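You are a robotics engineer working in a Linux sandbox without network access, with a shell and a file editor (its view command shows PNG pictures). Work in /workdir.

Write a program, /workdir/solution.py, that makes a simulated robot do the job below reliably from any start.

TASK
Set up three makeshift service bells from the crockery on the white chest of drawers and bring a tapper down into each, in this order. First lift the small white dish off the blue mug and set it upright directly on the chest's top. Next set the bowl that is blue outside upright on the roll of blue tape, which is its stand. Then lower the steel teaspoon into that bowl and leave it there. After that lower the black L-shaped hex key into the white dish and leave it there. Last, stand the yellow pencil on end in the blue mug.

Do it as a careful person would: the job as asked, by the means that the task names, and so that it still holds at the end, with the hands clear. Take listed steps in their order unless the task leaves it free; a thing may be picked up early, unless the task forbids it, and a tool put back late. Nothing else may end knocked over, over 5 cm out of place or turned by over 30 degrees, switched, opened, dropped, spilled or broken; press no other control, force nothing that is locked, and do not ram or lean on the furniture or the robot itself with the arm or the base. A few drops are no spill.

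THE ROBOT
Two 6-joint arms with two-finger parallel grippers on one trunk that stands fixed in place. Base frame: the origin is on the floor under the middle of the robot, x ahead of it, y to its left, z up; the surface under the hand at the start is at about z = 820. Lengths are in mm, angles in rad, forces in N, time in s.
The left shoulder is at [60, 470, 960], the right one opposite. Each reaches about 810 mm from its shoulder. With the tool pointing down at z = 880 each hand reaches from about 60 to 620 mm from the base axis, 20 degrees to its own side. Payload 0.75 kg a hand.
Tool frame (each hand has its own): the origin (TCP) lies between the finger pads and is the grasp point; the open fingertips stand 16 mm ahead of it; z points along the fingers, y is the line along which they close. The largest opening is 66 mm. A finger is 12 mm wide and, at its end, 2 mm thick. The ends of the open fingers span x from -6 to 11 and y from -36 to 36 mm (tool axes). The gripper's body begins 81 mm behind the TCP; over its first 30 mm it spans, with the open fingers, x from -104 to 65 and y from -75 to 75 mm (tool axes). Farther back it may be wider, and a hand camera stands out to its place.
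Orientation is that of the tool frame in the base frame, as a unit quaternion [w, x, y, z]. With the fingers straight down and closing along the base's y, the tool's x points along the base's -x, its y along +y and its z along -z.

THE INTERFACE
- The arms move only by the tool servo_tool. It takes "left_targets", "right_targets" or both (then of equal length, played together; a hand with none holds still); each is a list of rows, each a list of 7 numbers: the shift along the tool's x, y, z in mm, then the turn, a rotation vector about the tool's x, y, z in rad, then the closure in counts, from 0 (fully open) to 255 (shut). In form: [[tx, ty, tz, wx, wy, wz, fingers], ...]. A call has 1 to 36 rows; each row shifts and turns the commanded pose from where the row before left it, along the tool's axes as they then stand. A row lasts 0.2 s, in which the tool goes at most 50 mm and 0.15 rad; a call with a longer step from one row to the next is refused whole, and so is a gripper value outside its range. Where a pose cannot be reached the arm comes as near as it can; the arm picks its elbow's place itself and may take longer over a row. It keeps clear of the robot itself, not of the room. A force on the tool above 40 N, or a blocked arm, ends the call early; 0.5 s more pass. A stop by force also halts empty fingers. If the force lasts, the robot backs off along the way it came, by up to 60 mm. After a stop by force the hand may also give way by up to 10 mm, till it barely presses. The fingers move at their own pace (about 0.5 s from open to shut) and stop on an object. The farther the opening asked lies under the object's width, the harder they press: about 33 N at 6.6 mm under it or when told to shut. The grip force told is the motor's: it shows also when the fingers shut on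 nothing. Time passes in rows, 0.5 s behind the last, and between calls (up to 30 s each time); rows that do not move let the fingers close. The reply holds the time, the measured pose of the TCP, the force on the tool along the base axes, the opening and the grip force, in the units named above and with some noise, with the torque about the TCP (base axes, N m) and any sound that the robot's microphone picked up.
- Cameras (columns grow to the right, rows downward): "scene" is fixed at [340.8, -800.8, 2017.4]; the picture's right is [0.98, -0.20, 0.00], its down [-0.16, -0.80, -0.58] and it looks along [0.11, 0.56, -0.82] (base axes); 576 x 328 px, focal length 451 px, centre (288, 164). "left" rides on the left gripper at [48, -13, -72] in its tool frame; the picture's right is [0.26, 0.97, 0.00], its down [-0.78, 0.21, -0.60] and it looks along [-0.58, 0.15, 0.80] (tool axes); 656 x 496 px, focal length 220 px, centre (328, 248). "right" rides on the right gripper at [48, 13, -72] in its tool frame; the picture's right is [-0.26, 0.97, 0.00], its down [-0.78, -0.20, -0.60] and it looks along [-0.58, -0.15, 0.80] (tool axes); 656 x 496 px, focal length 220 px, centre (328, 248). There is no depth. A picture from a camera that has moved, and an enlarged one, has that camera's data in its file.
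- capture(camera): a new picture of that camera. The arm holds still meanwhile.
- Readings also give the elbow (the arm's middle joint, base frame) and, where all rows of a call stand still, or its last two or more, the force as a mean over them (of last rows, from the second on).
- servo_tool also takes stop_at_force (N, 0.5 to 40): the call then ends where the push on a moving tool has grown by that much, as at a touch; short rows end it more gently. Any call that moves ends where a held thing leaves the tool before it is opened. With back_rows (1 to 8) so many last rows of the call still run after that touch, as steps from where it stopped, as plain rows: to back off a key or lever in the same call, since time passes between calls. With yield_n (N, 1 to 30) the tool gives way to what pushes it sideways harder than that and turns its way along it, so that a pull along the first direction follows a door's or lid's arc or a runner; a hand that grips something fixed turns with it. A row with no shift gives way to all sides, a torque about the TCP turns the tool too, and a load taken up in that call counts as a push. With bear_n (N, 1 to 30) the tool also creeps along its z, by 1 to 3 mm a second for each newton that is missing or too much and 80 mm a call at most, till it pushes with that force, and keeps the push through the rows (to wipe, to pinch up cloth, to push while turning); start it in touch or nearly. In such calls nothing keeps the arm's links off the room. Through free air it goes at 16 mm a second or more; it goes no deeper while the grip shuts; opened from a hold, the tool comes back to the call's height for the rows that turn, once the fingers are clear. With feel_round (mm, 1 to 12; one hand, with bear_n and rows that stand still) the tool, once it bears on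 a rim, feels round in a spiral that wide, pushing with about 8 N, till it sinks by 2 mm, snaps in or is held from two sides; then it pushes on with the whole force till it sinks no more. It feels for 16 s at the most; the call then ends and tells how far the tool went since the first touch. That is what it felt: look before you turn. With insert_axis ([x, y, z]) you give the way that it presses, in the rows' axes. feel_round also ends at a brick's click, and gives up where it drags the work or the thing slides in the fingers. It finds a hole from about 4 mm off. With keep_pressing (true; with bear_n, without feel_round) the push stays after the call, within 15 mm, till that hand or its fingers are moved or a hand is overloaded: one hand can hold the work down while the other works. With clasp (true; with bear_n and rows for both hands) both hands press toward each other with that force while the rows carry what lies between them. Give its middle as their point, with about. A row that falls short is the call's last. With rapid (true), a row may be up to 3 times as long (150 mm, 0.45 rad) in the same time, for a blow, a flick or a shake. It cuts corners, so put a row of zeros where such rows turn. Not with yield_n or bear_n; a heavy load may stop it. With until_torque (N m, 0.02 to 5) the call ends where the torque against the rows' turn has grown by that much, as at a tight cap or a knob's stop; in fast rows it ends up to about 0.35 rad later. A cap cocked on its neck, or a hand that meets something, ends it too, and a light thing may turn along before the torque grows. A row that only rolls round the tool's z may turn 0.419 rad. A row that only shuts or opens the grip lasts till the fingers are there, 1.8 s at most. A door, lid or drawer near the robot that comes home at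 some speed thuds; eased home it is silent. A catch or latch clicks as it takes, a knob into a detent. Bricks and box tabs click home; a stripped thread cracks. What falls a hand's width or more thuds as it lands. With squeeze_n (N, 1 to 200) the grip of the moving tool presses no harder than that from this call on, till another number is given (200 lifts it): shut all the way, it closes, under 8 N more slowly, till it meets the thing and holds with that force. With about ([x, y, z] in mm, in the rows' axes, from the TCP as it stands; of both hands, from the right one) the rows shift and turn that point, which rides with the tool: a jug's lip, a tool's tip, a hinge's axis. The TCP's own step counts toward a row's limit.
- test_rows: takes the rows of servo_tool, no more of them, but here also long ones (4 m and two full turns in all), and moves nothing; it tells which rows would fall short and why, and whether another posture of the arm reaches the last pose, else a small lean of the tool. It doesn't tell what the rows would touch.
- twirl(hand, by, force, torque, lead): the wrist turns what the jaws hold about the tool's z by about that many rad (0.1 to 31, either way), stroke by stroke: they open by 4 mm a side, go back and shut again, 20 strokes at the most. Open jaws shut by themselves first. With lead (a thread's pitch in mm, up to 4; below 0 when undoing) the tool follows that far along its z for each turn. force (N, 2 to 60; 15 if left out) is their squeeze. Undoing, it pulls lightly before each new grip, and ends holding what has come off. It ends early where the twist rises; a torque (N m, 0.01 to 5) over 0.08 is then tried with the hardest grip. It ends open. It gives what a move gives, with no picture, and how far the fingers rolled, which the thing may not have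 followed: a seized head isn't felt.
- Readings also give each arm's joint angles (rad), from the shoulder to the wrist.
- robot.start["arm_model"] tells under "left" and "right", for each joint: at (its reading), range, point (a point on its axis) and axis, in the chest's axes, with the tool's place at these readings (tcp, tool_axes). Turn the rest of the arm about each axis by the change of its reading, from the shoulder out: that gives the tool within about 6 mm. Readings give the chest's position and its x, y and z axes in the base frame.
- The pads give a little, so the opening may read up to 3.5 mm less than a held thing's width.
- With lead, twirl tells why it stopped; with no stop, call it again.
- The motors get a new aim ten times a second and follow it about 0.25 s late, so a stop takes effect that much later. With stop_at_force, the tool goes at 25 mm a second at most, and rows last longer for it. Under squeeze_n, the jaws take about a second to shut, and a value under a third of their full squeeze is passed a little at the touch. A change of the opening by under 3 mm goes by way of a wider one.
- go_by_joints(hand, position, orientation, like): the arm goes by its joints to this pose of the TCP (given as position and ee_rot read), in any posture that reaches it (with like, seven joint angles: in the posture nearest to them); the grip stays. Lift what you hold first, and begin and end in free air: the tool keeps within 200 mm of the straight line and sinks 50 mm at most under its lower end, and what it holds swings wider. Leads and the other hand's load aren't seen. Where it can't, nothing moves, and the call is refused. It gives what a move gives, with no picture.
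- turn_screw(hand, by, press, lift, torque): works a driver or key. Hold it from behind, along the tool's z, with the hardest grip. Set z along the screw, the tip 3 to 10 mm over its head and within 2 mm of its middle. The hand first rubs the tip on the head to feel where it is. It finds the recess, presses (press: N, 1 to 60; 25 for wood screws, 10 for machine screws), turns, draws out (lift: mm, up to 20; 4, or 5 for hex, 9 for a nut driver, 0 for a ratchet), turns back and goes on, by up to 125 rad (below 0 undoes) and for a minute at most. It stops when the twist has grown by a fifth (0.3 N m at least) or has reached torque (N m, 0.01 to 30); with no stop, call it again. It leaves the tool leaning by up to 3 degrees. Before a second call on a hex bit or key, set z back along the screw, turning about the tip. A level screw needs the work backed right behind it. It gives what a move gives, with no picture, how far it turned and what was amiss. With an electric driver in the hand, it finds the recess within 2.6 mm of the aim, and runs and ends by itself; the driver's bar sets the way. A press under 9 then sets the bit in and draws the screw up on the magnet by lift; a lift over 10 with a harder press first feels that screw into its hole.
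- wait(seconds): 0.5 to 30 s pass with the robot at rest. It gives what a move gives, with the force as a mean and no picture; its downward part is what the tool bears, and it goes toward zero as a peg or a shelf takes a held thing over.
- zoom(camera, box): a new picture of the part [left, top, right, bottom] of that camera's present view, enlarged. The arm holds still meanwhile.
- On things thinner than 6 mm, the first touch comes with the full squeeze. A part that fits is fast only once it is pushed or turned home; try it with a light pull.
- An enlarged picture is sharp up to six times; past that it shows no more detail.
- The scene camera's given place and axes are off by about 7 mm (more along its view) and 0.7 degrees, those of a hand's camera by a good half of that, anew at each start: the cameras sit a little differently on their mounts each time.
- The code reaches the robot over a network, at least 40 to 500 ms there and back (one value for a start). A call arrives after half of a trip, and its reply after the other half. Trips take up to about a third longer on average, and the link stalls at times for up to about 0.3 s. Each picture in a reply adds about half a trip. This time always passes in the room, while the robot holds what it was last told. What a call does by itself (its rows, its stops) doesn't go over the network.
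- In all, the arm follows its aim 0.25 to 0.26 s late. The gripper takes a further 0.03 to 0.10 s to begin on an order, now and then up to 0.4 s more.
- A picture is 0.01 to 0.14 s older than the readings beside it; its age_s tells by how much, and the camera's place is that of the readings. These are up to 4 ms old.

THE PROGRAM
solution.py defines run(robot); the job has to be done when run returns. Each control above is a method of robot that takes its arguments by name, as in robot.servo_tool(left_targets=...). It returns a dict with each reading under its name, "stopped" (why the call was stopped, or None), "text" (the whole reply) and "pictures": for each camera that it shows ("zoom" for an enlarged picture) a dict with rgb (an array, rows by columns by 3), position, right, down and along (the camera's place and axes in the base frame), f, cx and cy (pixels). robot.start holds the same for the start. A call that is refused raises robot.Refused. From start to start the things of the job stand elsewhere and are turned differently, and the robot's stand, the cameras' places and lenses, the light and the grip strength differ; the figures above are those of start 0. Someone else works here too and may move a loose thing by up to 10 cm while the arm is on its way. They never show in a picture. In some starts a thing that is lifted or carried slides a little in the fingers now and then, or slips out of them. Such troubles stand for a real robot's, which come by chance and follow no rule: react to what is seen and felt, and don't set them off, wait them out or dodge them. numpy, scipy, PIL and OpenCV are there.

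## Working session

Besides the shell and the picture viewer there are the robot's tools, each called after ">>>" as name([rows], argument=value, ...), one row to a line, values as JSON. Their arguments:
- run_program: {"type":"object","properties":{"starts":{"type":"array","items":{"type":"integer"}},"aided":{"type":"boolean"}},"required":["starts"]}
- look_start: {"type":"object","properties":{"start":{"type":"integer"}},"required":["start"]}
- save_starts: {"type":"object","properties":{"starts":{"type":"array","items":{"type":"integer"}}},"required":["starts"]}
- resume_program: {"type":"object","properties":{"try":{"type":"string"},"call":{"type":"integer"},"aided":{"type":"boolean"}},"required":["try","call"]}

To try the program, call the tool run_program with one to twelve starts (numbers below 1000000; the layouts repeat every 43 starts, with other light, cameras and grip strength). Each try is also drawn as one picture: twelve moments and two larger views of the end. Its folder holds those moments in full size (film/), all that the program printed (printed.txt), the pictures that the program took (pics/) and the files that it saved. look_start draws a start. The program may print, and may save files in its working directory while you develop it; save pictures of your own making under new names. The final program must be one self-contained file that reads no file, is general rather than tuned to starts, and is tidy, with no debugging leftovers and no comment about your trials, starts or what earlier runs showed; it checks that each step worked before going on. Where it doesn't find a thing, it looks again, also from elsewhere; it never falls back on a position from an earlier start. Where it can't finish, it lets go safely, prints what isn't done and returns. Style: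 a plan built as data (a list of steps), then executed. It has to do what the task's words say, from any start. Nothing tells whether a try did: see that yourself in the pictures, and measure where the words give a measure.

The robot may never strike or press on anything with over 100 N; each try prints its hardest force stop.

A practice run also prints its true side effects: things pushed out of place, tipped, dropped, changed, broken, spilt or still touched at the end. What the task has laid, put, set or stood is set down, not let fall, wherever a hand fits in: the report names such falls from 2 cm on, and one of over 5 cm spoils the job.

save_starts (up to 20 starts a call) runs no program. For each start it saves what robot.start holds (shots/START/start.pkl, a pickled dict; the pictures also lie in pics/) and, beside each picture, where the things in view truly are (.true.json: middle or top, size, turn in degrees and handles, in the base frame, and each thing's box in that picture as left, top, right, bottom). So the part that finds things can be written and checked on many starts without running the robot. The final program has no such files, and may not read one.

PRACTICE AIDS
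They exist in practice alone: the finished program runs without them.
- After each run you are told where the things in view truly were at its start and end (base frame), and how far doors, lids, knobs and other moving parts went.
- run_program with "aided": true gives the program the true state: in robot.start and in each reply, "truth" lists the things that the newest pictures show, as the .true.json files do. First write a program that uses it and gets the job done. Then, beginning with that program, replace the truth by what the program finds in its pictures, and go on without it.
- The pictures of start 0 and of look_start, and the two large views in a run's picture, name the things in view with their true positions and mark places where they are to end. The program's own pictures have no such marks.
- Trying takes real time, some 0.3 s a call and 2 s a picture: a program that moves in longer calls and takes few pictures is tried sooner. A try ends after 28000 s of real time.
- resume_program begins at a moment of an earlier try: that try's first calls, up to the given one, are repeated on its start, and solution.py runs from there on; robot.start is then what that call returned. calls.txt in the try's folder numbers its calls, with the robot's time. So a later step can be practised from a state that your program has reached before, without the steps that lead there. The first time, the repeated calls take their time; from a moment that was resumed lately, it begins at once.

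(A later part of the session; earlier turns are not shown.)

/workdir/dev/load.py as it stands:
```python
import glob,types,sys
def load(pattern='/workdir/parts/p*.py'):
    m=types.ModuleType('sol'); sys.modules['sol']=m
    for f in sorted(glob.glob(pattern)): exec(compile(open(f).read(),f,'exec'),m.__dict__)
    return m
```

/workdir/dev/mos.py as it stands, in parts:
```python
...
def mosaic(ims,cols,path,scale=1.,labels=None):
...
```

```bash
cd /workdir; cat parts/p9_job.py
```

```text
# ---------------------------------------------------------------- doing it

HELD = spread(4, 1.5, 4, 0.06, 0.1, 0.06)   # doubt about a held thing, in the tool's axes
ATTEMPTS = 8                                # for each step


class Job:
    """Carries out PLAN with both arms."""

    def __init__(self, robot):
        self.arms = [Arm(robot, hand) for hand in ("left", "right")]
        self.camera = SceneCamera(robot)
        self.table = None
        self.unseen = []        # things that the last survey didn't find
        self.lifted = set()     # things that were lifted and have not been set down since
        self.spent = Counter()  # attempts made at each step

    def go(self, arm, pose):
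        """Takes the hand to the pose by a route over the things."""
        for _ in range(3):
            arm.travel(route(self.table, arm, pose) if self.table else [pose])
            if apart(arm.pose, pose) < 25:
                return
        raise Setback(f"the {arm.hand} arm doesn't get to where it is sent")

    def park(self):
        for arm in self.arms:
            if apart(arm.pose, arm.home) > 60:
                self.go(arm, arm.home)

    # Looking

    def look(self, arm):
        """A view from the hand. It sets the arm's pose right, and that of crockery in the fingers."""
        view = arm.view(self.table.top)
        if arm.load and isinstance(arm.load[0], Round):
            shape = arm.load[0]
            about = lever(arm.held[:3, 3] - arm.pose[:3, 3]) @ np.kron(np.eye(2), arm.pose[:3, :3])
            seen = best_fit(view, shape, arm.held, about @ HELD @ about.T, 24)
            note("load", shape.name, "%.2f %.2f" % (seen.support, seen.share), difference(inverse(arm.pose) @ seen.pose, arm.load[1]) * [1, 1, 1, 57, 57, 57], "gap", arm.gap)
            if seen.support > 0.6:
                arm.load = shape, inverse(arm.pose) @ seen.pose
        if arm.load:
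            view.cover(place(arm.held, arm.load[0].hull), 12)
        arm.locate(view, self.table.landmarks(view))
        return view

    def wake(self, arm):
        """A hand's first look is taken from high above the things, as its pose is still in doubt."""
        if not arm.calibrated:
            arm.open(WIDEST)
            self.go(arm, shift(365, 140 * arm.side, 1135) @ turn("z", -0.8 * arm.side) @ turn("y", np.pi - 0.25))
            self.look(arm)

    def lookouts(self, places):
        """Views from the hands: of these places first, then of the whole top."""
        for target in places + list(place(self.table.top, [(-30, y, 0) for y in (320, 110, -110, -320)])):
            arm = min(self.arms, key=lambda arm: np.linalg.norm(target - arm.shoulder))
            x, y, _ = target - arm.shoulder
            height = 40 if BOTTLE in self.table.things else 150
            pose = shift(arm.shoulder) @ turn("z", np.arctan2(y, x)) @ shift(min(np.hypot(x, y) - 150, 450), 0, height)
            pose = pose @ turn("y", np.pi - 0.2)
            if hand_gap(self.table, arm, pose[None], WIDEST)[0] < 20:
                pose = arm.raised(pose, 70)
            self.wake(arm)
            arm.open(WIDEST)
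            self.go(arm, pose)
            note("LOOKOUT", target)
            yield self.look(arm)
            self.park()

    def survey(self):
        """Maps the things with the scene camera, and looks from the hands for those that it doesn't show."""
        self.park()
        scene = self.camera.view()
        self.table = self.table or Table(self.camera.top)
        self.unseen = []
        for shapes in (ROUND_THINGS, SLIM_THINGS):
            missing = [shape for shape in update_map(scene, self.table, shapes, self.lifted)
                       if shape is not BOTTLE or BOTTLE not in self.table.things]
            places = [self.table.things[shape][:3, 3] for shape in missing if shape in self.table.things]
            for view in self.lookouts(places) if missing else ():
                missing = update_map(view, self.table, missing, self.lifted)
                if not missing:
                    break
            self.unseen += missing
        self.park()
        note("TRUTH", self.table)

    def find_support(self, arm, support):
        """Maps the support anew, by the hand's view or else the scene camera's. Tells whether either shows it."""
        pose = self.table.things[support]
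        seen = seen_near(self.look(arm), self.table, support, pose, 12)
        note("find", support.name, seen, pose)
        if seen.quality < SURE or seen.share < 0.4:
            view = self.camera.view()
            view.cover(place(arm.held, arm.load[0].hull), 6)
            seen = seen_near(view, self.table, support, pose)
            note("find", support.name, seen, pose)
            if LIKELY < seen.quality <= SURE:
                return True
            if seen.quality <= LIKELY:
                seen = seen_on_top(view, self.table, support)
        if seen.quality > SURE:
            self.table.things[support] = unspun(seen.pose, pose)
        return seen.quality > SURE

    # Handling

    def follow(self, arm, shape):
        """Maps the shape anew from the hand, and returns the small move that it seems to have made."""
        things = self.table.things
        expected, seen = things[shape], seen_again(self.look(arm), self.table, shape)
        note("find", shape.name, seen, things[shape])
        if seen.quality <= LIKELY:
            raise Setback(f"the {shape.name} doesn't show where it was")
        things[shape] = unspun(seen.pose, expected) if isinstance(shape, Round) else seen.pose
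        now, before = lying(shape, things[shape]), lying(shape, expected)
        if np.linalg.norm(difference(now, before) * [1, 1, 1, 60, 60, 60]) > 25:
            raise Setback(f"the {shape.name} is not where it was")
        return now @ inverse(before)

    def pick(self, arm, shape, grasp):
        """Closes in on the shape with two looks, grips it, lifts it and checks that it has come along."""
        things, crockery = self.table.things, isinstance(shape, Round)
        self.wake(arm)
        roomy = shaft_gap(self.table, arm, grasp[None], WIDEST, shape, (42, 75))[0] > 15
        arm.open(WIDEST if roomy else shape.opening)
        self.go(arm, arm.raised(grasp, 75))
        grasp = self.follow(arm, shape) @ grasp
        arm.settle(arm.raised(grasp, 42), 3.0, 3)
        grasp = self.follow(arm, shape) @ grasp
        arm.open(shape.opening)
        arm.settle(arm.raised(grasp, 25 if crockery else 14), 3.0, 3)
        if not arm.descend(grasp, 0 if crockery else 9):
            raise Setback(f"the fingers have met something over the {shape.name}")
        if not crockery:
            arm.touch_down(grasp, 14 if self.table.rests_on(shape, CHEST) else 2)
        arm.shut()
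        note("shut", arm.gap, difference(arm.pose, grasp) * [1, 1, 1, 57, 57, 57])
        if not shape.thickness[0] < arm.gap < shape.thickness[1]:
            raise Setback(f"the fingers have no sound grip on the {shape.name}")
        (nearer,), _ = slides(self.table, arm, shape, grasp[None])
        note("slide", (nearer - grasp)[:3, 3], arm.leverage(grasp))
        rise = max(50, self.table.sunk(shape) + 25)
        arm.load = shape, inverse(grasp) @ things.pop(shape)
        self.lifted.add(shape)
        if apart(nearer, grasp) > 5:
            arm.slide(shift(6 * UP) @ nearer)
        arm.travel([arm.raised(nearer, rise)])
        arm.settle(arm.raised(nearer, rise - 5), 12.0, 2)
        self.look(arm)
        if arm.gap < shape.thickness[0]:
            raise Setback(f"the {shape.name} has slid in the fingers")

    def hover(self, arm, goal):
        """Brings the load over the best of the goal's poses, and returns that one."""
        shape, hold = arm.load
        turning = Rotation.from_matrix(goal.poses[:, :3, :3] @ arm.held[:3, :3].T).magnitude()
        goal = replace(goal, costs=goal.costs + 0.2 * turning)
        cost, end, _ = best_release(self.table, arm, shape, hold[None], 0, goal, slack=8)
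        if not np.isfinite(cost):
            raise Setback(f"the {shape.name} can't be set down as it is held")
        self.go(arm, arm.raised(goal.poses[end] @ inverse(hold), goal.approach + 15))
        return goal.poses[end]

    def lower(self, arm, end, approach, beyond):
        """Lowers the load till it is borne, lets go and takes the hand away."""
        shape = arm.load[0]
        for _ in range(2):
            arm.settle(arm.raised(end @ inverse(arm.load[1]), approach), 3.0, 4)
            self.look(arm)
        release = end @ inverse(arm.load[1])
        if not arm.descend(release, 13):
            arm.travel([arm.raised(release, approach)])
            raise Setback(f"the {shape.name} has met something on its way down")
        self.lifted.discard(shape)
        arm.touch_down(release, beyond)
        note("release", difference(arm.pose, release) * [1, 1, 1, 57, 57, 57])
        self.table.things[shape], arm.load = end, None
        arm.open(shape.opening)
        if shape is PENCIL:
            arm.travel([arm.pose @ shift(0, 0, -45)])

    def put_on_top(self, arm, spot):
        goal = on_top(self.table, arm.load[0], spot)
        self.lower(arm, self.hover(arm, goal), goal.approach, goal.beyond)

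    def put_into(self, arm, step):
        """Puts the load on or into its support; if the arm hides that, it first steps aside for a look."""
        things, support, stepped_aside = self.table.things, step.support, False
        for _ in range(4):
            expected = things[support]
            end = self.hover(arm, into(self.table, step))
            if not self.find_support(arm, support) and not stepped_aside:
                self.go(arm, aside(self.table, arm, self.camera.pose[:3, 3], expected[:3, 3] + support.height * UP / 2))
                stepped_aside = True
                note("ASIDE")
                if not self.find_support(arm, support):
                    raise Setback(f"the {support.name} is not where it was")
            elif apart(things[support], expected) < 15 and lean(end @ inverse(arm.held)) < 8 * DEG:
                end = shift(things[support][:3, 3] - expected[:3, 3]) @ end
                return self.lower(arm, end, step.approach, step.beyond)
        raise Setback(f"the {step.thing.name} doesn't come into line with the {support.name}")

    def sweep(self, shape):
        """Pushes a slim thing that no grasp reaches into the open. Tells whether there was a way to."""
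        arm, first, last = best_sweep(self.table, self.arms, shape)
        if arm is None:
            return False
        note("SWEEP", arm.hand, first[:3, 3], last[:3, 3], "tilt %.0f" % (180 - lean(first) / DEG))
        self.table.failed.append(first)     # if another stroke is needed, this one has not helped
        self.wake(arm)
        arm.open(shape.opening)
        self.go(arm, first @ shift(0, 0, -100))
        stroke = (last - first)[:3, 3]
        first = self.follow(arm, shape) @ first
        arm.shut()
        for back in (60, 30, 12):
            arm.settle(first @ shift(0, 0, -back), 3.0, 3)
        arm.touch_down(first, 12)
        arm.slide(shift(stroke + UP) @ arm.pose)
        arm.travel([arm.pose @ shift(0, 0, -70)])
        return True

    def let_go(self, arm, origin):
        """Sets down what the hand still holds, best where it came from, and takes the hand clear."""
        if arm.load:
            for spot in [origin, *islice(free_spots(self.table, arm.load[0], [arm], [1]), 8)]:
                with suppress(Setback):
                    if arm.load:
                        self.put_on_top(arm, spot)
        if arm.load:
            arm.touch_down(arm.pose, arm.held[2, 3] - TOP + 20)
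            arm.load = None
        if arm.gap < 25:
            arm.open(30)
        arm.travel([arm.raised(arm.pose, 60)])

    def attempt(self, step):
        """One move toward the step's end. Tells whether there was any to make."""
        if not {step.thing, step.support} - {CHEST} <= set(self.table.things):
            return False
        move = choose_move(self.table, self.arms, step, PLAN[PLAN.index(step) + 1:])
        if isinstance(step.thing, Slim) and not self.table.rests_on(step.thing, step.support):
            if (move.arm is None or self.table.hemmed(step.thing)) and self.sweep(step.thing):
                return True
        if move.arm is None:
            return False
        note("MOVE", step.thing.name, move.arm.hand, "%.1f" % move.cost, move.spot, "tilt %.0f" % (180 - lean(move.grasp) / DEG))
        origin = self.table.things[step.thing]
        try:
            self.pick(move.arm, step.thing, move.grasp)
            if move.spot is None:
                self.put_into(move.arm, step)
            else:
                self.put_on_top(move.arm, move.spot)
        except Setback as setback:
            note("SETBACK", setback)
            print(f"Setback: {setback}.")
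            self.table.failed.append(move.grasp)
        finally:
            self.table.things.setdefault(step.thing, origin)
            self.let_go(move.arm, np.r_[origin[:2, 3], TOP])
        return True

    def done(self, step):
        """A thing that has only fallen into its place is still to be set down, as long as attempts are left."""
        if not (self.table and self.table.rests_on(step.thing, step.support)):
            return False
        return step.thing not in self.lifted or self.spent[step.words] >= ATTEMPTS

    def left_to_do(self):
        return [step for step in PLAN if not self.done(step)]

    def run(self):
        """Surveys and makes one move at a time, always for the first step that the survey doesn't show done."""
        troubles = 0
        while troubles < ATTEMPTS:
            try:
                self.survey()
                steps = self.left_to_do()
                if not steps or self.spent[steps[0].words] >= ATTEMPTS:
                    break
                hopeful = self.attempt(steps[0]) and steps[0].thing not in self.unseen
                self.spent[steps[0].words] += 1 if hopeful else ATTEMPTS / 2
            except Exception as trouble:
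                note("SETBACK", trouble, "" if isinstance(trouble, Setback) else __import__("traceback").format_exc())
                print(f"Setback: {trouble}.")
                troubles += 1
        with suppress(Setback):
            self.park()
        return self.left_to_do()


def run(robot):
    job = Job(robot)
    steps = job.run()
    for step in PLAN:
        if step in steps:
            print(f"Not done: {step.words}.")
        elif step.thing in job.lifted:
            print(f"Not done with care, as the {step.thing.name} fell into its place: {step.words}.")
        elif step.thing in job.unseen:
            print(f"Done, but no view confirms it: {step.words}.")
    if not steps and not job.lifted:
        print("The three bells are set up, each with its tapper.")
```

```bash
cd /workdir; cat parts/p6_plan.py parts/p7_steps.py
```

```text
# ---------------------------------------------------------------- planning

def lying(shape, pose):
    """The frame in which the shape's grasps are given; a slim thing's is rolled till its z points most nearly up."""
    if isinstance(shape, Round):
        return pose
    axis = shift(0, 0, shape.spine[0, 2])
    return pose @ axis @ turn("x", np.arctan2(-pose[2, 1], pose[2, 2])) @ inverse(axis)


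def grasps(shape):
    """Tool poses that grip the shape, and what speaks against each."""
    if isinstance(shape, Round):
        rows = [(heading, side, *grip) for heading, side, grip in product(range(0, 360, 15), (1, -1), shape.grips)]
        heading, side, radius, height, flare, tilt = np.array(rows).T
        skew = 0.3 * side * (shape.height - height) * np.tan(tilt * DEG) / shape.radius
        wall = turn("z", heading * DEG) @ shift(radius, 0, height) @ turn("z", skew) @ turn("y", flare * DEG)
        poses = wall @ turn("z", side * np.pi / 2) @ turn("y", np.pi + tilt * DEG)
        return poses @ shift(-FINGERTIP), (tilt / 45) ** 2 + (tilt / 42) ** 8
    along, side, tilt = np.array(list(product(shape.holds, (0, np.pi), shape.tilts))).T
    poses = shift(along, 0, 5 * abs(np.sin(tilt * DEG))) @ turn("z", side) @ turn("y", np.pi + tilt * DEG)
    return poses @ shift(-FINGERTIP), (tilt / 45) ** 2


def crowding(gap):
    return np.where(gap > 3, ((30 - np.minimum(gap, 30)) / 20) ** 3, np.inf)


def hand_gap(table, arm, poses, opening, gripped=()):
    """The least gap that the arm leaves at each pose; the fingers may touch the top and what is gripped."""
    body = np.concatenate([place_balls(poses, arm.body), arm.links(poses)], -2)
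    fingers = place_balls(poses, finger_balls(opening))
    return np.minimum(table.clearance(body, gripped[:1]) - 3, table.clearance(fingers, gripped, floor=not gripped) + 6)


def shaft_gap(table, arm, poses, opening, shape, heights=(0, 30, 70)):
    """The least gap that the arm leaves on its way straight down to each pose, where it grips the shape."""
    return np.min([hand_gap(table, arm, arm.raised(poses, height), opening, (shape,)) for height in heights], 0)


def slides(table, arm, shape, poses):
    """For each grasp, the pose to which the hand draws the shape along the top till it can lift it, and the cost."""
    excess = np.maximum(arm.leverage(poses) - shape.leverage, 0)
    if not excess.any():
        return poses, excess
    inward = -unit(arm.wrist(poses) * [1, 1, 0])
    ways = np.array([inward @ turn("z", angle)[:3, :3] / np.cos(angle) for angle in (0, 0.7, -0.7)])
    ways *= excess[:, None] / 2
    ends = shift(ways) @ poses
    room = table.clearance(place_balls(shift(ways) @ table.things[shape], shape.balls), (shape,), floor=False)
    costs = crowding(np.minimum(room, hand_gap(table, arm, ends, shape.opening, (shape,))))
    costs = np.where(excess > 0, costs + np.linalg.norm(ways, axis=-1) / 40, 0)
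    return ends[costs.argmin(0), np.arange(len(poses))], costs.min(0)


def pick_costs(table, arm, shape, poses):
    costs = arm.strain(poses)
    able = np.isfinite(costs)
    ends, sliding = slides(table, arm, shape, poses[able])
    costs[able] += crowding(shaft_gap(table, arm, poses[able], shape.opening, shape)) + sliding
    costs[able] += arm.strain(arm.raised(ends, 60), shape.leverage + 20) / 4
    return costs


def best_release(table, arm, shape, holds, hold_costs, goal, slack=0):
    """The cheapest pair of a hold (the shape's pose in the tool frame) and one of the goal's poses."""
    poses = goal.poses[:, None] @ inverse(holds)
    costs = hold_costs + goal.costs[:, None] + arm.strain(poses, shape.leverage, slack)
    costs += arm.strain(arm.raised(poses, goal.approach)) / 4 + ramp(np.pi - lean(poses), 45 * DEG, 95 * DEG)
    costs[poses[..., 2, 3] < goal.lowest] = np.inf
    order, best = np.argsort(costs, axis=None), (np.inf, None, None)
    for batch in np.split(order, np.arange(100, len(order), 100)):
        batch = batch[costs.flat[batch] < best[0]]
        if not len(batch):
            break
        gaps = shaft_gap(table, arm, poses.reshape(-1, 4, 4)[batch], shape.opening, shape)
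        totals = costs.flat[batch] + crowding(gaps)
        if totals.min() < best[0]:
            best = (totals.min(), *np.unravel_index(batch[totals.argmin()], costs.shape))
    return best


@dataclass
class Goal:
    poses: np.ndarray       # where the thing may be let go
    costs: np.ndarray
    approach: float = 30.0  # these three are as in a Step, but `lowest` is a height in the base frame
    beyond: float = 14.0
    lowest: float = TOP


@dataclass
class Move:
    cost: float
    arm: Arm = None
    grasp: np.ndarray = None    # the tool's pose
    end: np.ndarray = None      # the thing's pose
    spot: np.ndarray = None     # the place on the top, if it is set down there


HEADINGS = turn("z", np.arange(24) * 15 * DEG)


def on_top(table, shape, spot):
    """The poses in which the shape lies free on the top at the spot."""
    poses = (shift(spot) @ HEADINGS[:, None] @ shape.faces).reshape(-1, 4, 4)
    balls = place_balls(poses, shape.balls)
    room = table.clearance(balls, (shape,), floor=False)
    margin = table.margin(balls[..., :3]).min(1)
    return Goal(poses, crowding(room - 4) + crowding(margin + 5) / 2)


def pitched(rows):
    """Poses of a thing in the frame of its support, good at any heading, from rows of (pitch in degrees, x, y, z)."""
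    pitch, x, y, z = np.array(list(rows), float).T
    return shift(x, y, z) @ turn("y", pitch * DEG)


def into(table, step):
    """The poses in which a step's thing rests on or in its support."""
    seats = (pitched(step.seats) @ step.thing.faces[:, None]).reshape(-1, 4, 4)
    poses = (shift(table.things[step.support][:3, 3]) @ HEADINGS[:, None] @ seats).reshape(-1, 4, 4)
    return Goal(poses, np.resize(list(step.seats.values()), len(poses)), step.approach, step.beyond,
                table.things[step.support][2, 3] + step.lowest)


def picks(table, arm, shape):
    """The grasps that the arm can make, as tool poses, and their costs."""
    poses, costs = grasps(shape)
    poses = lying(shape, table.things[shape]) @ poses
    costs = costs + pick_costs(table, arm, shape, poses) + 0.8 * table.failures(poses)
    return poses[np.isfinite(costs)], costs[np.isfinite(costs)]


def direct_move(table, arms, shape, goal, options=None):
    """The cheapest move that takes the shape to the goal with one grasp."""
    best = Move(np.inf)
    for arm in arms:
        poses, costs = options[arm] if options else picks(table, arm, shape)
        if len(poses) and costs.min() < best.cost:
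            holds = inverse(poses) @ table.things[shape]
            cost, end, grasp = best_release(table, arm, shape, holds, costs, goal)
            if cost < best.cost:
                best = Move(cost, arm, poses[grasp], goal.poses[end])
    return best


def free_spots(table, shape, arms, needs):
    """Places on the top with room for the shape, roomy ones first and those in reach of the arms, as each is needed."""
    radius = shape.radius if isinstance(shape, Round) else 20
    spots = level_grid(table.top[:3, 3], HALF_TOP, 10) + TOP * UP
    spots = spots[table.margin(spots) > radius + 3]
    columns = spots[:, None] + np.array([3, 20, 45, 65])[:, None] * UP
    room = np.min([other.distance(place(inverse(pose), columns)).min(1) - radius
                   for other, pose in table.things.items() if other is not shape], 0)
    costs = crowding(room - 4) + ramp(-room, -70, -30) / 2 + ramp(-table.margin(spots), -shape.radius - 25, -radius)
    for arm, need in zip(arms, needs):
        costs += 4 * need * np.maximum((apart(shift(spots), shift(arm.shoulder)) - 540) / 260, 0) ** 2
    while np.isfinite(costs.min()):
        spot = spots[costs.argmin()]
        costs[abs(spots - spot).max(1) < 35] = np.inf
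        yield spot


def moves_to_top(table, arms, shape, sharing):
    """Moves that set the shape on the top. With `sharing` at 1, both arms should reach it there alike."""
    options = {arm: picks(table, arm, shape) for arm in arms}
    least = [options[arm][1].min(initial=np.inf) for arm in arms]
    if np.isfinite(min(least)):
        needs = [1 if cost == min(least) else sharing for cost in least]
        for spot in islice(free_spots(table, shape, arms, needs), 30):
            move = direct_move(table, arms, shape, on_top(table, shape, spot), options)
            if move.arm:
                move.spot = spot
                yield move


RELAY = 1.5     # the cost of setting a thing down in between


def next_move(table, arms, step):
    """The move that does the step, or the first of two where the thing has to change hands or be gripped anew."""
    goal = into(table, step)
    best = direct_move(table, arms, step.thing, goal)
    if best.cost > RELAY:
        for count, first in enumerate(moves_to_top(table, arms, step.thing, 1)):
            if first.cost + RELAY < best.cost:
                first.cost += RELAY + direct_move(table.changed(step.thing, first.end), arms, step.thing, goal).cost
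                best = min(best, first, key=lambda move: move.cost)
            if best.cost < RELAY + count / 2:
                break
    return best


def with_later_steps(table, arms, move, step, later):
    """The cost of a move and of the later steps as they would follow it."""
    table, cost = table.changed(step.thing, move.end), move.cost
    for step in later:
        if step.thing in table.things and step.support in table.things:
            cost += min(next_move(table, arms, step).cost, 30)
            table = table.changed(step.thing, into(table, step).poses[0])
    return cost


def choose_move(table, arms, step, later):
    if step.support is not CHEST:
        return next_move(table, arms, step)
    moves = islice(moves_to_top(table, arms, step.thing, 0.25), 10)
    return min(moves, key=lambda move: with_later_steps(table, arms, move, step, later), default=Move(np.inf))


def best_sweep(table, arms, shape):
    """A stroke of the shut fingers that pushes a hemmed-in slim thing into the open: the arm and its two poses."""
    frame, best = lying(shape, table.things[shape]), (np.inf, None, None, None)
    along, tilt, roll, spin = np.array(list(product((-0.75, -0.4, 0, 0.35), (-25, 0, 25), (0, 20, 35), range(4)))).T
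    for arm, side in product(arms, (1, -1)):
        stroke = shift(60 * side * frame[:3, 1])
        firsts = frame @ shift(along * shape.radius, -(13 + roll / 6) * side, 0) @ turn("x", -side * roll * DEG)
        firsts = firsts @ turn("y", np.pi + tilt * DEG) @ turn("z", spin * np.pi / 2) @ shift(-FINGERTIP)
        way = np.array([firsts @ shift(0, 0, -back) for back in (0, 30, 60, 100)] + [stroke @ firsts])
        balls = place_balls(stroke @ table.things[shape], shape.balls)
        room = min(table.clearance(balls, (shape,), floor=False), table.margin(balls[:, :3]).min() - 20)
        costs = arm.strain(way).max(0) + crowding(hand_gap(table, arm, way, 0, (shape,)).min(0)) + crowding(room)
        costs += along ** 2 + (roll / 25) ** 2 + table.failures(firsts)
        if costs.min() < best[0]:
            best = costs.min(), arm, way[0, costs.argmin()], way[-1, costs.argmin()]
    return best[1:]


def path_gap(table, arm, poses):
    """The least gap that the arm and its load leave on the way through the poses."""
    angles = arm.solve(np.array(poses))
    way = arm.chain(np.vstack([np.linspace(a, b, int(abs(b - a).max() / 0.04) + 2)
                               for a, b in zip(angles, angles[1:])]))[-1]
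    if arm.load is None:
        return hand_gap(table, arm, way, arm.gap).min()
    shape, hold = arm.load
    return min(hand_gap(table, arm, way, arm.gap, (shape,)).min(),
               table.clearance(place_balls(way @ hold, shape.balls), (shape,)).min())


def aside(table, arm, eye, point):
    """A pose near the arm's own in which arm and load leave open the line of sight from the eye to the point."""
    shape, hold = arm.load
    poses = shift(np.vstack([around(radius, 25, 12) for radius in (90, 160)])) @ arm.pose
    balls = np.concatenate([place_balls(poses, arm.body), arm.links(poses), place_balls(poses @ hold, shape.balls)], -2)
    gaps = (to_polyline(balls[..., :3], np.array([eye, point])) - balls[..., 3]).min(-1)
    costs = arm.strain(poses, shape.leverage) + 3 * abs(arm.solve(poses) - arm.angles).max(-1)
    costs += crowding(np.array([path_gap(table, arm, [pose, pose]) for pose in poses])) - np.minimum(gaps, 70) / 10
    return poses[costs.argmin()] if np.isfinite(costs.min()) else arm.pose


def route(table, arm, end):
    """Poses that lead to the end over the things, and no higher than that takes."""
    start = arm.pose
    ends_gap = min(path_gap(table, arm, [pose, pose]) for pose in (start, end))
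    routes = []
    for height in np.arange(min(start[2, 3], end[2, 3]), TOP + 400, 20):
        poses = [arm.raised(pose, height - pose[2, 3]) for pose in (start, end) if height > pose[2, 3]] + [end]
        routes.append((min(path_gap(table, arm, [start] + poses), 28, ends_gap - 3), -height, poses))
        if routes[-1][0] == min(28, ends_gap - 3):
            break
    return max(routes, key=lambda entry: entry[:2])[2]




# ---------------------------------------------------------------- the plan

@dataclass
class Step:
    words: str
    thing: object
    support: object
    seats: dict = None      # where the thing may be let go (see `pitched`), each with what speaks against it
    approach: float = 30.0  # height above the seat from which it is lowered
    beyond: float = 3.0     # how far below the seat the hand may feel for the support
    lowest: float = 0.0     # least height of the TCP over the support's foot


PLAN = [
    Step("set the white dish upright on the chest's top", DISH, CHEST),
    Step("set the blue bowl upright on the roll of tape", BOWL, TAPE, {(0, 0, 0, 17): 0}, approach=35),
    Step("lower the teaspoon into the bowl", SPOON, BOWL,
         {(22, -16, 0, 45): 0.3, (30, -24, 0, 42): 0, (38, -28, 0, 47): 0.1, (45, -28, 0, 54): 0.4}, approach=75),
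    Step("lower the hex key into the dish", KEY, DISH,
         {(15, -15, -15, 16.5): 0, (20, -18, -15, 19.5): 0.1, (26, -18, -15, 24): 0.5}, approach=45),
    Step("stand the pencil on end in the mug", PENCIL, MUG,
         {(90, 0, 0, 92): 0, (81, -6, 0, 91): 0.05, (72, -13, 0, 88): 0.4,
          (270, 0, 0, 92): 0, (261, -6, 0, 91): 0.05, (252, -13, 0, 88): 0.4},
         approach=115, beyond=20, lowest=112),
]
```

```bash
cd /workdir; cat parts/p4_arm.py
```

```text
# ---------------------------------------------------------------- the arms

LINKS = (305.9, 300.0, 200.0)           # shoulder to elbow, to wrist, to TCP
FINGERTIP = np.array([4.3, 0.0, 16.0])  # middle of the fingertips in the tool frame
WIDEST = 66.0
JOINT_RANGES = np.array([(-3, -1.2, 0.25, -3, 0.1, -3), (3, 1.39, 3, 3, 2.16, 3)])
STILL = np.array([0.03, 0.07, 0.07, 0.05, 0.05, 0.05]) * DEG    # a joint that near its goal is left alone
PLAY = spread(*np.array([0.4, 0.6, 0.6, 2.5, 1.2, 3.0]) * DEG, 4, 4, 3)     # of the joints, and the map's offset


class Setback(Exception):
    """Something went otherwise than planned; the step begins anew with a look at the chest."""


def finger_span(z):
    """A finger's section at the height z in the tool frame: from x, to x, and from y, to y beyond half the gap."""
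    back = 15.0 - z
    return -0.5 - 0.34 * back, 9.3 + 0.2 * back, 0.09 * back, 2 + 0.42 * back


def finger_balls(gap):
    balls = []
    for z in (13.5, 8, 0, -11, -25, -42, -62):
        x0, x1, y0, y1 = finger_span(z)
        radius = max(2.0, (y1 - y0) / 2)
        balls += [(x, way * (gap + y0 + y1) / 2, z, radius)
                  for x in np.linspace(x0 + radius, x1 - radius, 3) for way in (1, -1)]
    return np.array(balls)


def body_balls(side):
    rail = [(0, y, -102, 24) for y in np.linspace(-54, 54, 5)]
    spine = [(x, 0, -105, 27) for x in np.linspace(-80, 40, 6)]
    wrist = [(0, 0, z, 44) for z in (-135, -165, -200)]
    return np.array(rail + spine + wrist + [(54, -13 * side, -86, 24)], float)


def place_balls(pose, balls):
    centres = place(pose, balls[:, :3])
    return np.concatenate([centres, np.broadcast_to(balls[:, 3:], centres.shape[:-1] + (1,))], -1)


class Fingers:
    """The edges of the open fingers that the hand's own camera sees, in the tool frame."""

    def outline(self, eye):
        rows = []
        for way in (1, -1):
            a, b, c, d = np.array([(9.3, 33, 15.5), (-0.45, 32.55, 14.5), (-21.9, 38.2, -48.1),
                                   (18.6, 50.9, -28.7)]) * [1, way, 1]
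            rows += [line_edge(eye, p, q, (p + q) / 2 - inside, LIGHT, 1, count)
                     for p, q, inside, count in ((a, b, d, 6), (b, c, d, 16), (a, d, c, 16))]
        return np.vstack(rows)

    def probes(self, eye):
        return []


class Arm:
    """One arm. Its poses are true ones on the map; `play` is what lies between them and the readings."""

    def __init__(self, robot, hand):
        self.robot, self.hand = robot, hand
        self.side = 1 if hand == "left" else -1
        self.shoulder = np.array([60.0, 470.0 * self.side, 960.0])
        self.body = body_balls(self.side)
        # The arm parks further back where the scene camera looks over it from behind.
        swing = 0.7 * ramp(-robot.start["pictures"]["scene"]["position"][0], 20, 200)
        self.home = shift(self.shoulder) @ turn("z", -(1.51 + swing) * self.side) @ shift(251, 0, 80)
        self.home = self.home @ turn("z", 0.21 * self.side) @ turn("y", np.pi - 0.1)
        self.play, self.doubt = np.zeros(9), PLAY.copy()
        self.counts = 0
        self.load = None        # the shape in the fingers and its pose in the tool frame
        w, x, y, z = robot.start[f"{hand}_ee_rot"]
        read = shift(robot.start[f"{hand}_position"])
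        read[:3, :3] = Rotation.from_quat([x, y, z, w]).as_matrix()
        self.zeros = self.solve(read) - self.joint_readings(robot.start)
        self.take_reading(robot.start)
        self.aim = self.looked_from = self.angles
        self.bias = np.zeros(6)  # lead of the aim over each joint in the middle of its dead band
        self.mount = inverse(self.chain(self.angles)[-1]) @ camera_pose(robot.start["pictures"][hand])
        self.calibrated = False

    # The linkage

    def chain(self, angles):
        """The frames of the six joints and of the tool."""
        frames = [shift(self.shoulder)]
        for axis, length, angle in zip("zyyzyz", (0, 0, *LINKS[:2], 0, 0), np.moveaxis(angles, -1, 0)):
            frames.append(frames[-1] @ shift(0, 0, length) @ turn(axis, angle))
        return frames[1:] + [frames[-1] @ shift(0, 0, LINKS[2])]

    def wrist(self, pose):
        return pose[..., :3, 3] - LINKS[2] * pose[..., :3, 2] - self.shoulder

    def solve(self, pose):
        """The joint angles for a pose (or several), with the elbow up."""
        x, y, z = np.moveaxis(self.wrist(pose), -1, 0)
        upper, fore = LINKS[:2]
        elbow = np.arccos(np.clip((x * x + y * y + z * z - upper ** 2 - fore ** 2) / (2 * upper * fore), -1, 1))
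        heading = np.arctan2(y, x)
        reach = np.arctan2(np.hypot(x, y), z) - np.arctan2(fore * np.sin(elbow), upper + fore * np.cos(elbow))
        rest = turn("y", -reach - elbow) @ turn("z", -heading) @ pose
        return np.stack([heading, reach, elbow, np.arctan2(rest[..., 1, 2], rest[..., 0, 2]), lean(rest),
                         np.arctan2(rest[..., 2, 1], -rest[..., 2, 0])], -1)

    def leverage(self, pose):
        """What a load costs the shoulder: the level distances of the wrist and of the TCP from it, added up."""
        return np.linalg.norm(self.wrist(pose)[..., :2], axis=-1) + apart(pose, shift(self.shoulder))

    def strain(self, pose, leverage=np.inf, slack=0):
        """How hard a pose is for the arm: 0 at ease, and without bounds near a limit or a straight wrist."""
        _, reach, elbow, twist, bend, roll = np.moveaxis(self.solve(pose), -1, 0)
        parts = np.array([ramp(np.linalg.norm(self.wrist(pose), axis=-1) - slack, 530, 592),
                          ramp(self.leverage(pose) - leverage - 2 * slack, -110, 25),
                          ramp(reach, 1.25, 1.39), ramp(elbow, 2.4, 2.8), ramp(abs(twist), 1.2, 2.5),
                          ramp(-bend, -0.6, -0.22), ramp(bend, 1.95, 2.15), ramp(abs(roll), 2.6, 2.95)])
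        return np.where(parts.max(0) < 1, (parts ** 3 + 2 * parts ** 16).sum(0), np.inf)

    def raised(self, pose, height):
        """The pose lifted, and drawn toward the shoulder where the arm would be too short for it."""
        wrist = self.wrist(pose)
        longest = np.maximum(np.linalg.norm(wrist, axis=-1), 566)
        level = np.sqrt(np.maximum(longest ** 2 - (wrist[..., 2] + height) ** 2, 1))
        excess = np.maximum(1 - level / np.hypot(wrist[..., 0], wrist[..., 1]), 0)
        return shift(-excess * wrist[..., 0], -excess * wrist[..., 1], height) @ pose

    def links(self, pose):
        """Balls along the forearm and the upper arm."""
        frames = self.chain(self.solve(pose))
        return np.concatenate([place_balls(frames[k], np.array([(0, 0, z, 42.0) for z in range(100, 301, 50)]))
                               for k in (1, 2)], -2)

    # Readings

    def joint_readings(self, reply):
        """The readings of the six joints that move, with the same sense of turn for both arms."""
        return np.delete(reply[f"{self.hand}_joint angles"], 2) * [-self.side, 1, 1, -self.side, 1, -self.side]

    def take_reading(self, reply):
        self.angles, self.gap = self.zeros + self.joint_readings(reply), reply[f"{self.hand}_finger_gap"]
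        self.push = reply[f"{self.hand}_ft_force"][2]

    @property
    def pose(self):
        return shift(self.play[6:]) @ self.chain(self.angles + self.play[:6])[-1]

    @property
    def held(self):
        return self.pose @ self.load[1]

    def angles_for(self, pose):
        return self.solve(shift(-self.play[6:]) @ pose) - self.play[:6]

    def sensitivity(self):
        """How the tool's pose changes with the play."""
        *joints, tool = self.chain(self.angles + self.play[:6])
        axes = [frame[:3, "xyz".index(axis)] for frame, axis in zip(joints, "zyyzyz")]
        columns = [np.r_[np.cross(axis, tool[:3, 3] - frame[:3, 3]), axis] for frame, axis in zip(joints, axes)]
        return np.column_stack(columns + [np.eye(6, 3)])

    # Moves

    def play_rows(self, rows):
        """Tells whether the rows ran to their end."""
        for start in range(0, len(rows), 36):
            reply = self.robot.servo_tool(**{f"{self.hand}_targets": rows[start:start + 36]})
            self.take_reading(reply)
            short = "out of reach" in reply["text"]
            if reply["stopped"]:
                note("STOP", reply["stopped"][:90], np.linalg.norm(self.wrist(self.pose)))
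                self.aim, self.bias = self.angles, np.zeros(6)
            elif short:
                note("SHORT", reply["text"].split("out of reach")[1][:150])
                self.aim = self.angles + self.bias
            if self.load and (self.gap < 0.6 or "left the tool" in (reply["stopped"] or "")):
                name, self.load = self.load[0].name, None
                raise Setback(f"the {name} has slipped from the fingers")
            if reply["stopped"] or short:
                return False
        return True

    def stretch(self, angles):
        """How far out the wrist is, from 0 near the shoulder to 1."""
        return ramp(np.hypot(*self.wrist(self.chain(angles)[-1])[:2]), 330, 540)

    def sticking(self, angles):
        """Half the dead band that friction gives each joint; the shoulder's grows with the reach."""
        return np.array([0.1, 0.55 + 0.55 * self.stretch(angles), 0.28, 0.08, 0.08, 0.08]) * DEG

    def run_to(self, goal, pace, way=None):
        """Takes the joints straight to these angles, at most `pace` mm a row. Tells whether nothing stopped them.

        Each joint's aim keeps to that edge of its dead band where it moves toward the goal, unless `way` gives
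        its place in the band (from -1 to 1). Of shoulder and elbow, one that stays is drawn the same way as the other.
        """
        start, goal = self.angles, np.clip(goal, *JOINT_RANGES)
        if way is None:
            way = np.sign(goal - start) * (abs(goal - start) > STILL)
            way[1:3] = way[1] or 0.6 * way[2], way[2] or (2.5 if way[1] < 0 else 0.6) * way[1]
        first, last = (angles + self.bias + way * self.sticking(angles) for angles in (start, goal))
        aims = [self.aim]
        for aim, most in ((first, 40), (last, pace)):
            line = self.chain(np.linspace(aims[-1], aim, 9))[-1]
            steps = np.array([difference(b, a) for a, b in zip(line, line[1:])]) * [1, 1, 1, 280, 280, 280]
            longest = np.linalg.norm(steps.reshape(-1, 3), axis=1).max()
            aims += list(np.linspace(aims[-1], aim, int(8 * longest / most) + 2)[1:])
        line = self.chain(np.array(aims))[-1]
        rows = [[*difference(inverse(a) @ b, np.eye(4)).tolist(), self.counts] for a, b in zip(line, line[1:])]
        self.aim = last
        if not self.play_rows(rows + [[0] * 6 + [self.counts]]):
            return False
        lead, moved, half = self.aim - self.angles, self.angles - start, self.sticking(self.angles)
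        self.bias = np.where(moved * np.sign(way) > 4 * STILL, lead - np.sign(way) * half,
                             np.clip(self.bias, lead - half, lead + half))
        return True

    def legs(self, pose):
        """The joint angles by which a move to the pose goes.

        Where the arm is nearly straight, the friction of a shoulder and an elbow that turn opposite ways reads
        as an overload. There they take turns, and the one that lifts the hand goes first.
        """
        start, goal = self.angles, self.angles_for(pose)
        change = goal - start
        bent = 1.05 if self.load and self.load[0] is BOWL else 0.8
        if change[1] * change[2] > 0 or abs(change[1]) < STILL[1]:
            return [goal]
        further = np.linalg.norm(self.wrist(pose)) - np.linalg.norm(self.wrist(self.pose))
        if abs(further) < 1:
            goal = self.angles_for(shift(-further * unit(self.wrist(pose))) @ pose)
            goal[2] = start[2]
        if abs(further) < 1 or min(start[2], goal[2]) > bent:
            return [goal]
        border = start + change * np.clip((bent - start[2]) / change[2], 0, 1)
        first, last = (start, border) if change[2] > 0 else (border, goal)
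        stairs = np.linspace(first, last, 2 + (int(abs(last - first)[1] / 0.09) if self.load else 0))
        points = [start, first]
        for a, b in zip(stairs, stairs[1:]):
            middle = self.chain((a + b) / 2)
            wrist = self.chain(np.r_[(a[0] + b[0]) / 2, np.minimum(a, b)[1:]])[3]
            points += [self.solve(shift(wrist[:3, 3] - middle[3][:3, 3]) @ middle[-1]), b]
        points.append(goal)
        return [q for before, q in zip(points, points[1:]) if not np.allclose(before, q)]

    def move(self, pose, pace):
        """Goes to the pose by the joints. Friction alone can stop the arm, so a stopped move is taken up again."""
        for share in (1, 0.6, 0.4):
            legs, before = self.legs(pose), None
            for goal in legs:
                if before is not None:
                    goal = np.where(abs(goal - before) < 1e-6, self.angles, goal)
                if not self.run_to(goal, pace * share):
                    break
                before = goal
            else:
                return
        raise Setback(f"the {self.hand} arm is held up")

    def travel(self, poses):
        for pose in poses:
            self.move(pose, 20.0 if self.load else 35.0)

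    def slide(self, pose):
        """Takes the hand along the top to the pose, in short steps that each aim at the pose's height."""
        for _ in range(int(apart(pose, self.pose) / 6) + 1):
            left = (pose - self.pose)[:3, 3] * [1, 1, 0]
            if np.linalg.norm(left) > 5:
                self.run_to(self.angles_for(shift(-left * max(1 - 10 / np.linalg.norm(left), 0)) @ pose), 12.0)

    def miss(self, pose):
        change = difference(pose, self.pose)
        return np.linalg.norm(change[:3]) + 40 * np.linalg.norm(change[3:])

    def settle(self, pose, within, tries):
        for _ in range(tries):
            if self.miss(pose) > within:
                self.move(pose, 12.0)

    def over(self, pose):
        return self.pose[2, 3] - pose[2, 3]

    def descend(self, pose, height):
        """Comes down to this height over the pose in ever shorter steps. Tells whether the way was free."""
        lefts = [self.over(pose) - height]
        while lefts[-1] > 1.2:
            if len(lefts) > 3 and lefts[-4] - lefts[-1] < min(lefts[-1], 10) / 2 or len(lefts) > 15:
                return lefts[-1] < 4
            self.move(self.raised(pose, height + max(lefts[-1] - 25, 0.3 * lefts[-1] - 1.5, 0)), 12.0)
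            lefts.append(self.over(pose) - height)
        note("descend", np.array(lefts), difference(self.pose, self.raised(pose, height)) * [1, 1, 1, 57, 57, 57])
        return True

    def touch_down(self, pose, below):
        """Creeps down toward the pose and at most so far below it, till something bears the hand."""
        heights, pushes, biases = [self.over(pose)], [self.push], [self.bias]
        while heights[-1] > 1 - below:
            goal = self.angles_for(self.raised(pose, heights[-1] - 2.5))
            goal[1:3] = np.maximum(goal, self.angles)[1:3]
            stopped = not self.run_to(goal, 12.0)
            heights.append(self.over(pose))
            pushes.append(self.push)
            biases.append(self.bias)
            stalled = len(heights) > 3 and heights[-4] - heights[-1] < 2.5
            pushed = self.push > max(0, *pushes[:2]) + 6 + 2 * max(heights[-2] - heights[-1], 0)
            if stopped or stalled or pushed:
                note("touch", np.array(heights))
                self.bias = biases[max(len(biases) - 4, 0)]
                return self.ease_off()
        note("no touch", np.array(heights))

    def ease_off(self):
        """Stops pressing but stays in touch. Near the shoulder, friction alone would keep up a hard push."""
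        touch, pose = self.angles, self.pose
        self.run_to(touch, 12.0, np.array([0, 1, 1, 0, 0, 0]) * (0.1 + 0.8 * self.stretch(touch)))
        if self.over(pose) > 1.5:
            note("rose", self.over(pose))
            self.run_to(touch, 12.0)

    def open(self, gap):
        self.counts = int(np.clip(255 * (1 - gap / WIDEST), 0, 255))
        if abs(self.gap - gap) > 2:
            self.play_rows([[0] * 6 + [self.counts]] * 3)

    def shut(self):
        self.counts = 255
        rows = [[0] * 6 + [255]] * 7
        if not (self.play_rows(rows) or self.play_rows(rows)):
            raise Setback(f"the {self.hand} hand doesn't shut")

    # The hand's camera

    def view(self, top):
        """A view with the fingers blanked. The first with open fingers tells how the camera sits on the hand."""
        picture = self.robot.capture(camera=self.hand)["pictures"][self.hand]
        view = View(picture, self.pose @ self.mount, top)
        if not self.calibrated and self.gap > WIDEST - 2:
            seen = fit(view, Fingers(), self.pose, spread(4, 4, 4, 0.005, 0.005, 0.005), 24)
            if seen.support > 0.6:
                self.mount, self.calibrated = inverse(seen.pose) @ view.pose, True
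                view.pose = self.pose @ self.mount
        for way in (1, -1):
            corners = [(x, way * (self.gap / 2 + y), z) for z in np.linspace(16, -75, 20)
                       for x in finger_span(z)[:2] for y in finger_span(z)[2:]]
            knuckle = [(26, way * (self.gap / 2 + y), z) for y in (8, 30) for z in (-45, -60)]
            view.cover(place(self.pose, corners + knuckle), 4)
        return view

    def locate(self, view, landmarks):
        """Corrects the play, and with it the view's pose, by where the landmarks' edges lie in the view."""
        self.doubt += PLAY * min(0.5, 0.01 + 0.25 * np.sum((self.angles - self.looked_from) ** 2))
        self.looked_from = self.angles
        jacobian, pivot = self.sensitivity(), shift(self.pose[:3, 3])
        doubt = jacobian @ self.doubt @ jacobian.T
        reach = int(np.clip(700 * np.sqrt(np.trace(doubt[3:, 3:])), 9, 36))
        seen = best_fit(view, Edges(landmarks, pivot), pivot, doubt, reach)
        if seen.support > 0.45:
            gain = self.doubt @ jacobian.T @ np.linalg.inv(doubt)
            self.play -= gain @ difference(seen.pose, pivot)
            self.doubt -= gain @ (doubt - seen.doubt) @ gain.T
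            view.pose = self.pose @ self.mount
        note("locate", "%.2f" % seen.support, self.play[:6] / DEG, self.play[6:])
```

```bash
cd /workdir; cat dev/mos.py dev/stub.py dev/ed.py dev/build.py; python dev/mos.py 2>&1 | tail -1
```

```text
import cv2,numpy as np
def mosaic(ims,cols,path,scale=1.,labels=None):
    h=max(i.shape[0] for i in ims); w=max(i.shape[1] for i in ims); out=[]
    for k,i in enumerate(ims):
        o=np.zeros((h,w,3),np.uint8); o[:i.shape[0],:i.shape[1]]=i[:,:,::-1] if i.ndim==3 else i[:,:,None]
        if scale!=1: o=cv2.resize(o,None,fx=scale,fy=scale,interpolation=cv2.INTER_AREA)
        cv2.putText(o,str(k if labels is None else labels[k]),(4,16),0,0.5,(0,0,255),1); out.append(o)
    while len(out)%cols: out.append(out[0]*0)
    cv2.imwrite(path,np.vstack([np.hstack(out[r:r+cols]) for r in range(0,len(out),cols)]))
import os, sys
os.environ['OMP_NUM_THREADS']='1'; os.environ['OPENBLAS_NUM_THREADS']='1'
sys.path.insert(0,'/workdir/dev')
import harness
def run(robot): harness.main(robot)
def sub(p,a,b):
    p='/workdir/parts/'+p.removesuffix('.py')+'.py'; s=open(p).read(); assert s.count(a)==1,(p,s.count(a),a); open(p,'w').write(s.replace(a,b))
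def cut(p,a,b,new):
    p='/workdir/parts/'+p.removesuffix('.py')+'.py'; s=open(p).read(); i=s.index(a); j=s.index(b,i) if b else len(s); open(p,'w').write(s[:i]+new+s[j:])
"""Joins the parts into the self-contained program, without the development notes."""
import glob,re,ast,sys
src='\n\n\n'.join(open(f).read().strip('\n') for f in sorted(glob.glob('/workdir/parts/p*.py')))+'\n'
src=''.join(l for l in src.splitlines(True) if not re.match(r'\s*note\(',l))
src=re.sub(r'\n{4,}','\n\n\n',src)
assert 'note(' not in src; ast.parse(src)
open(sys.argv[1] if len(sys.argv)>1 else '/workdir/solution.py','w').write(src)
print(src.count('\n'),'lines; long:',[i+1 for i,l in enumerate(src.splitlines()) if len(l)>120])
```

```bash
cd /workdir; ls runs/048_start216/film; python - <<'E'
import sys; sys.path.insert(0,'dev')
from mos import mosaic
import cv2
d='runs/048_start216/pics/'
ns=['066_scene','074_right','080_right','103_right','126_right','129_right','147_scene','153_right','157_left']
mosaic([cv2.imread(d+n+'.png')[:,:,::-1] for n in ns],3,'/tmp/m.png',0.8,ns)
E
cat dev/harness.py | head -80; cat dev/resume.py
```

```text
00_0s.png
01_52s.png
02_85s.png
03_103s.png
04_147s.png
05_195s.png
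06_282s.png
07_385s.png
08_492s.png
09_571s.png
10_661s.png
11_710s.png
"""Development wrapper: logs calls and notes; truth (if aided) goes to the notes only."""
import pickle, time, traceback, os, numpy as np
from load import load
np.set_printoptions(precision=1,suppress=True,linewidth=200)
N={'dish':'small dish','bowl':'cereal bowl','tape':'masking tape','spoon':'teaspoon','hex key':'hex key','pencil':'pencil','mug':'mug','bottle':'water bottle'}
class Proxy:
    def __init__(s,robot):
        s.r=robot; s.start=robot.start; s.Refused=robot.Refused; s.n=0; s.truth={}; s.f=open('calls.pkl','wb'); s.store('start',{},robot.start)
    def store(s,name,kw,r):
        for t in r.get('truth',[]): s.truth[t['name']]=t
        r=dict(r); r.pop('truth',None) if False else 0; r['pictures']={c:{k:v for k,v in p.items() if k!='rgb'} for c,p in r.get('pictures',{}).items()}
        pickle.dump((s.n,name,kw,r),s.f); s.f.flush()
    def __getattr__(s,name):
        def call(**kw):
            r=getattr(s.r,name)(**kw); s.n+=1; s.store(name,kw,r); return r
        return call
def tpose(S,T,s):
    t=T[N[s.name]]; P=S.shift(*t['centre'][:2],t['foot_top_z'][0])@S.turn('z',t['yaw']*S.DEG)
    return P@S.shift(-18.5,0,0) if s is S.MUG else P@S.shift(0,-15.5,0) if s is S.KEY else P
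def brief(T,names=None):
    return ' | '.join('%s %s y%.0f t%.0f'%(n[-4:],np.array(t['centre']).astype(int),t['yaw'],t['tilt']) for n,t in T.items() if 'tilt' in t and n not in('lid','water bottle') and (names is None or n in names))
def noter(S,p,log):
    cur=[None]
    def note(*a):
        if a[0]=='MOVE': cur[0]=N[a[1]]
        if a[0]=='map': a=['map']+['%s%s %.2f'%(s.name[:4],'?'*(s in a[2]),x.quality) for s,x in a[1].items()]
        if a[0]=='find':
            x=a[2]; a=['find',a[1],'%.2f/%.2f/%.2f'%(x.support,x.share,x.colour),S.difference(x.pose,a[3])*[1,1,1,57,57,57]]
        if a[0]=='TRUTH':
            print('%4d'%p.n,'MAP',' | '.join('%s %s t%.0f'%(s.name[:4],P[:3,3].astype(int),S.lean(P)/S.DEG) for s,P in a[1].things.items()),file=log); a=['TRUTH',brief(p.truth)]
        t=p.truth.get(cur[0]); extra=' @ %s z%s y%.0f t%.0f'%(np.array(t['centre'][:2]).astype(int),np.array(t['foot_top_z']).astype(int),t['yaw'],t['tilt']) if t and a[0] in('shut','load','release','SETBACK','find') else ''
        print('%4d'%p.n,*a,extra,file=log,flush=True)
    return note
def main(robot,patch=None):
    S=load(); p=Proxy(robot); t0=time.process_time(); S.note=note=noter(S,p,open('notes.txt','w'))
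    if patch: patch(S,p,note)
    try: S.run(p)
    except Exception: traceback.print_exc(); note(traceback.format_exc())
    note('END cpu %.0f'%(time.process_time()-t0))
"""Rebuilds the job's state at a call of an earlier run, for resumed tries."""
import numpy as np, types
from rp import calls, full
def job_at(S,px,runs):
    d,C=calls(runs[0][0]); now=px.start; px.start=full(d,C[0]); job=S.Job(px); px.start=now
    for run,upto in runs:
      for n,name,kw,r in calls(run)[1][1:upto+1]:
        if name!='servo_tool': continue
        a=job.arms[0 if 'left_targets' in kw else 1]; a.take_reading(r); P=a.chain(a.aim)[-1]
        for t in kw[a.hand+'_targets']: P=P@S.nudged(np.eye(4),np.array(t[:6]))
        a.aim=a.angles if r['stopped'] else a.solve(P); a.counts=t[6]
    for a in job.arms:
        r=px.go_by_joints(hand=a.hand,position=now[a.hand+'_position'],orientation=now[a.hand+'_ee_rot']); a.take_reading(now); a.aim=a.looked_from=a.angles; a.take_reading(r)
    return job
def patch(runs,body=None):
    def p(S,px,note):
        job=job_at(S,px,runs); S.Job.__new__=lambda cls,robot:job; S.Job.__init__=lambda s,robot:None
        if body: S.Job.run=lambda job:body(S,px,note,job) or []
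    return p
```

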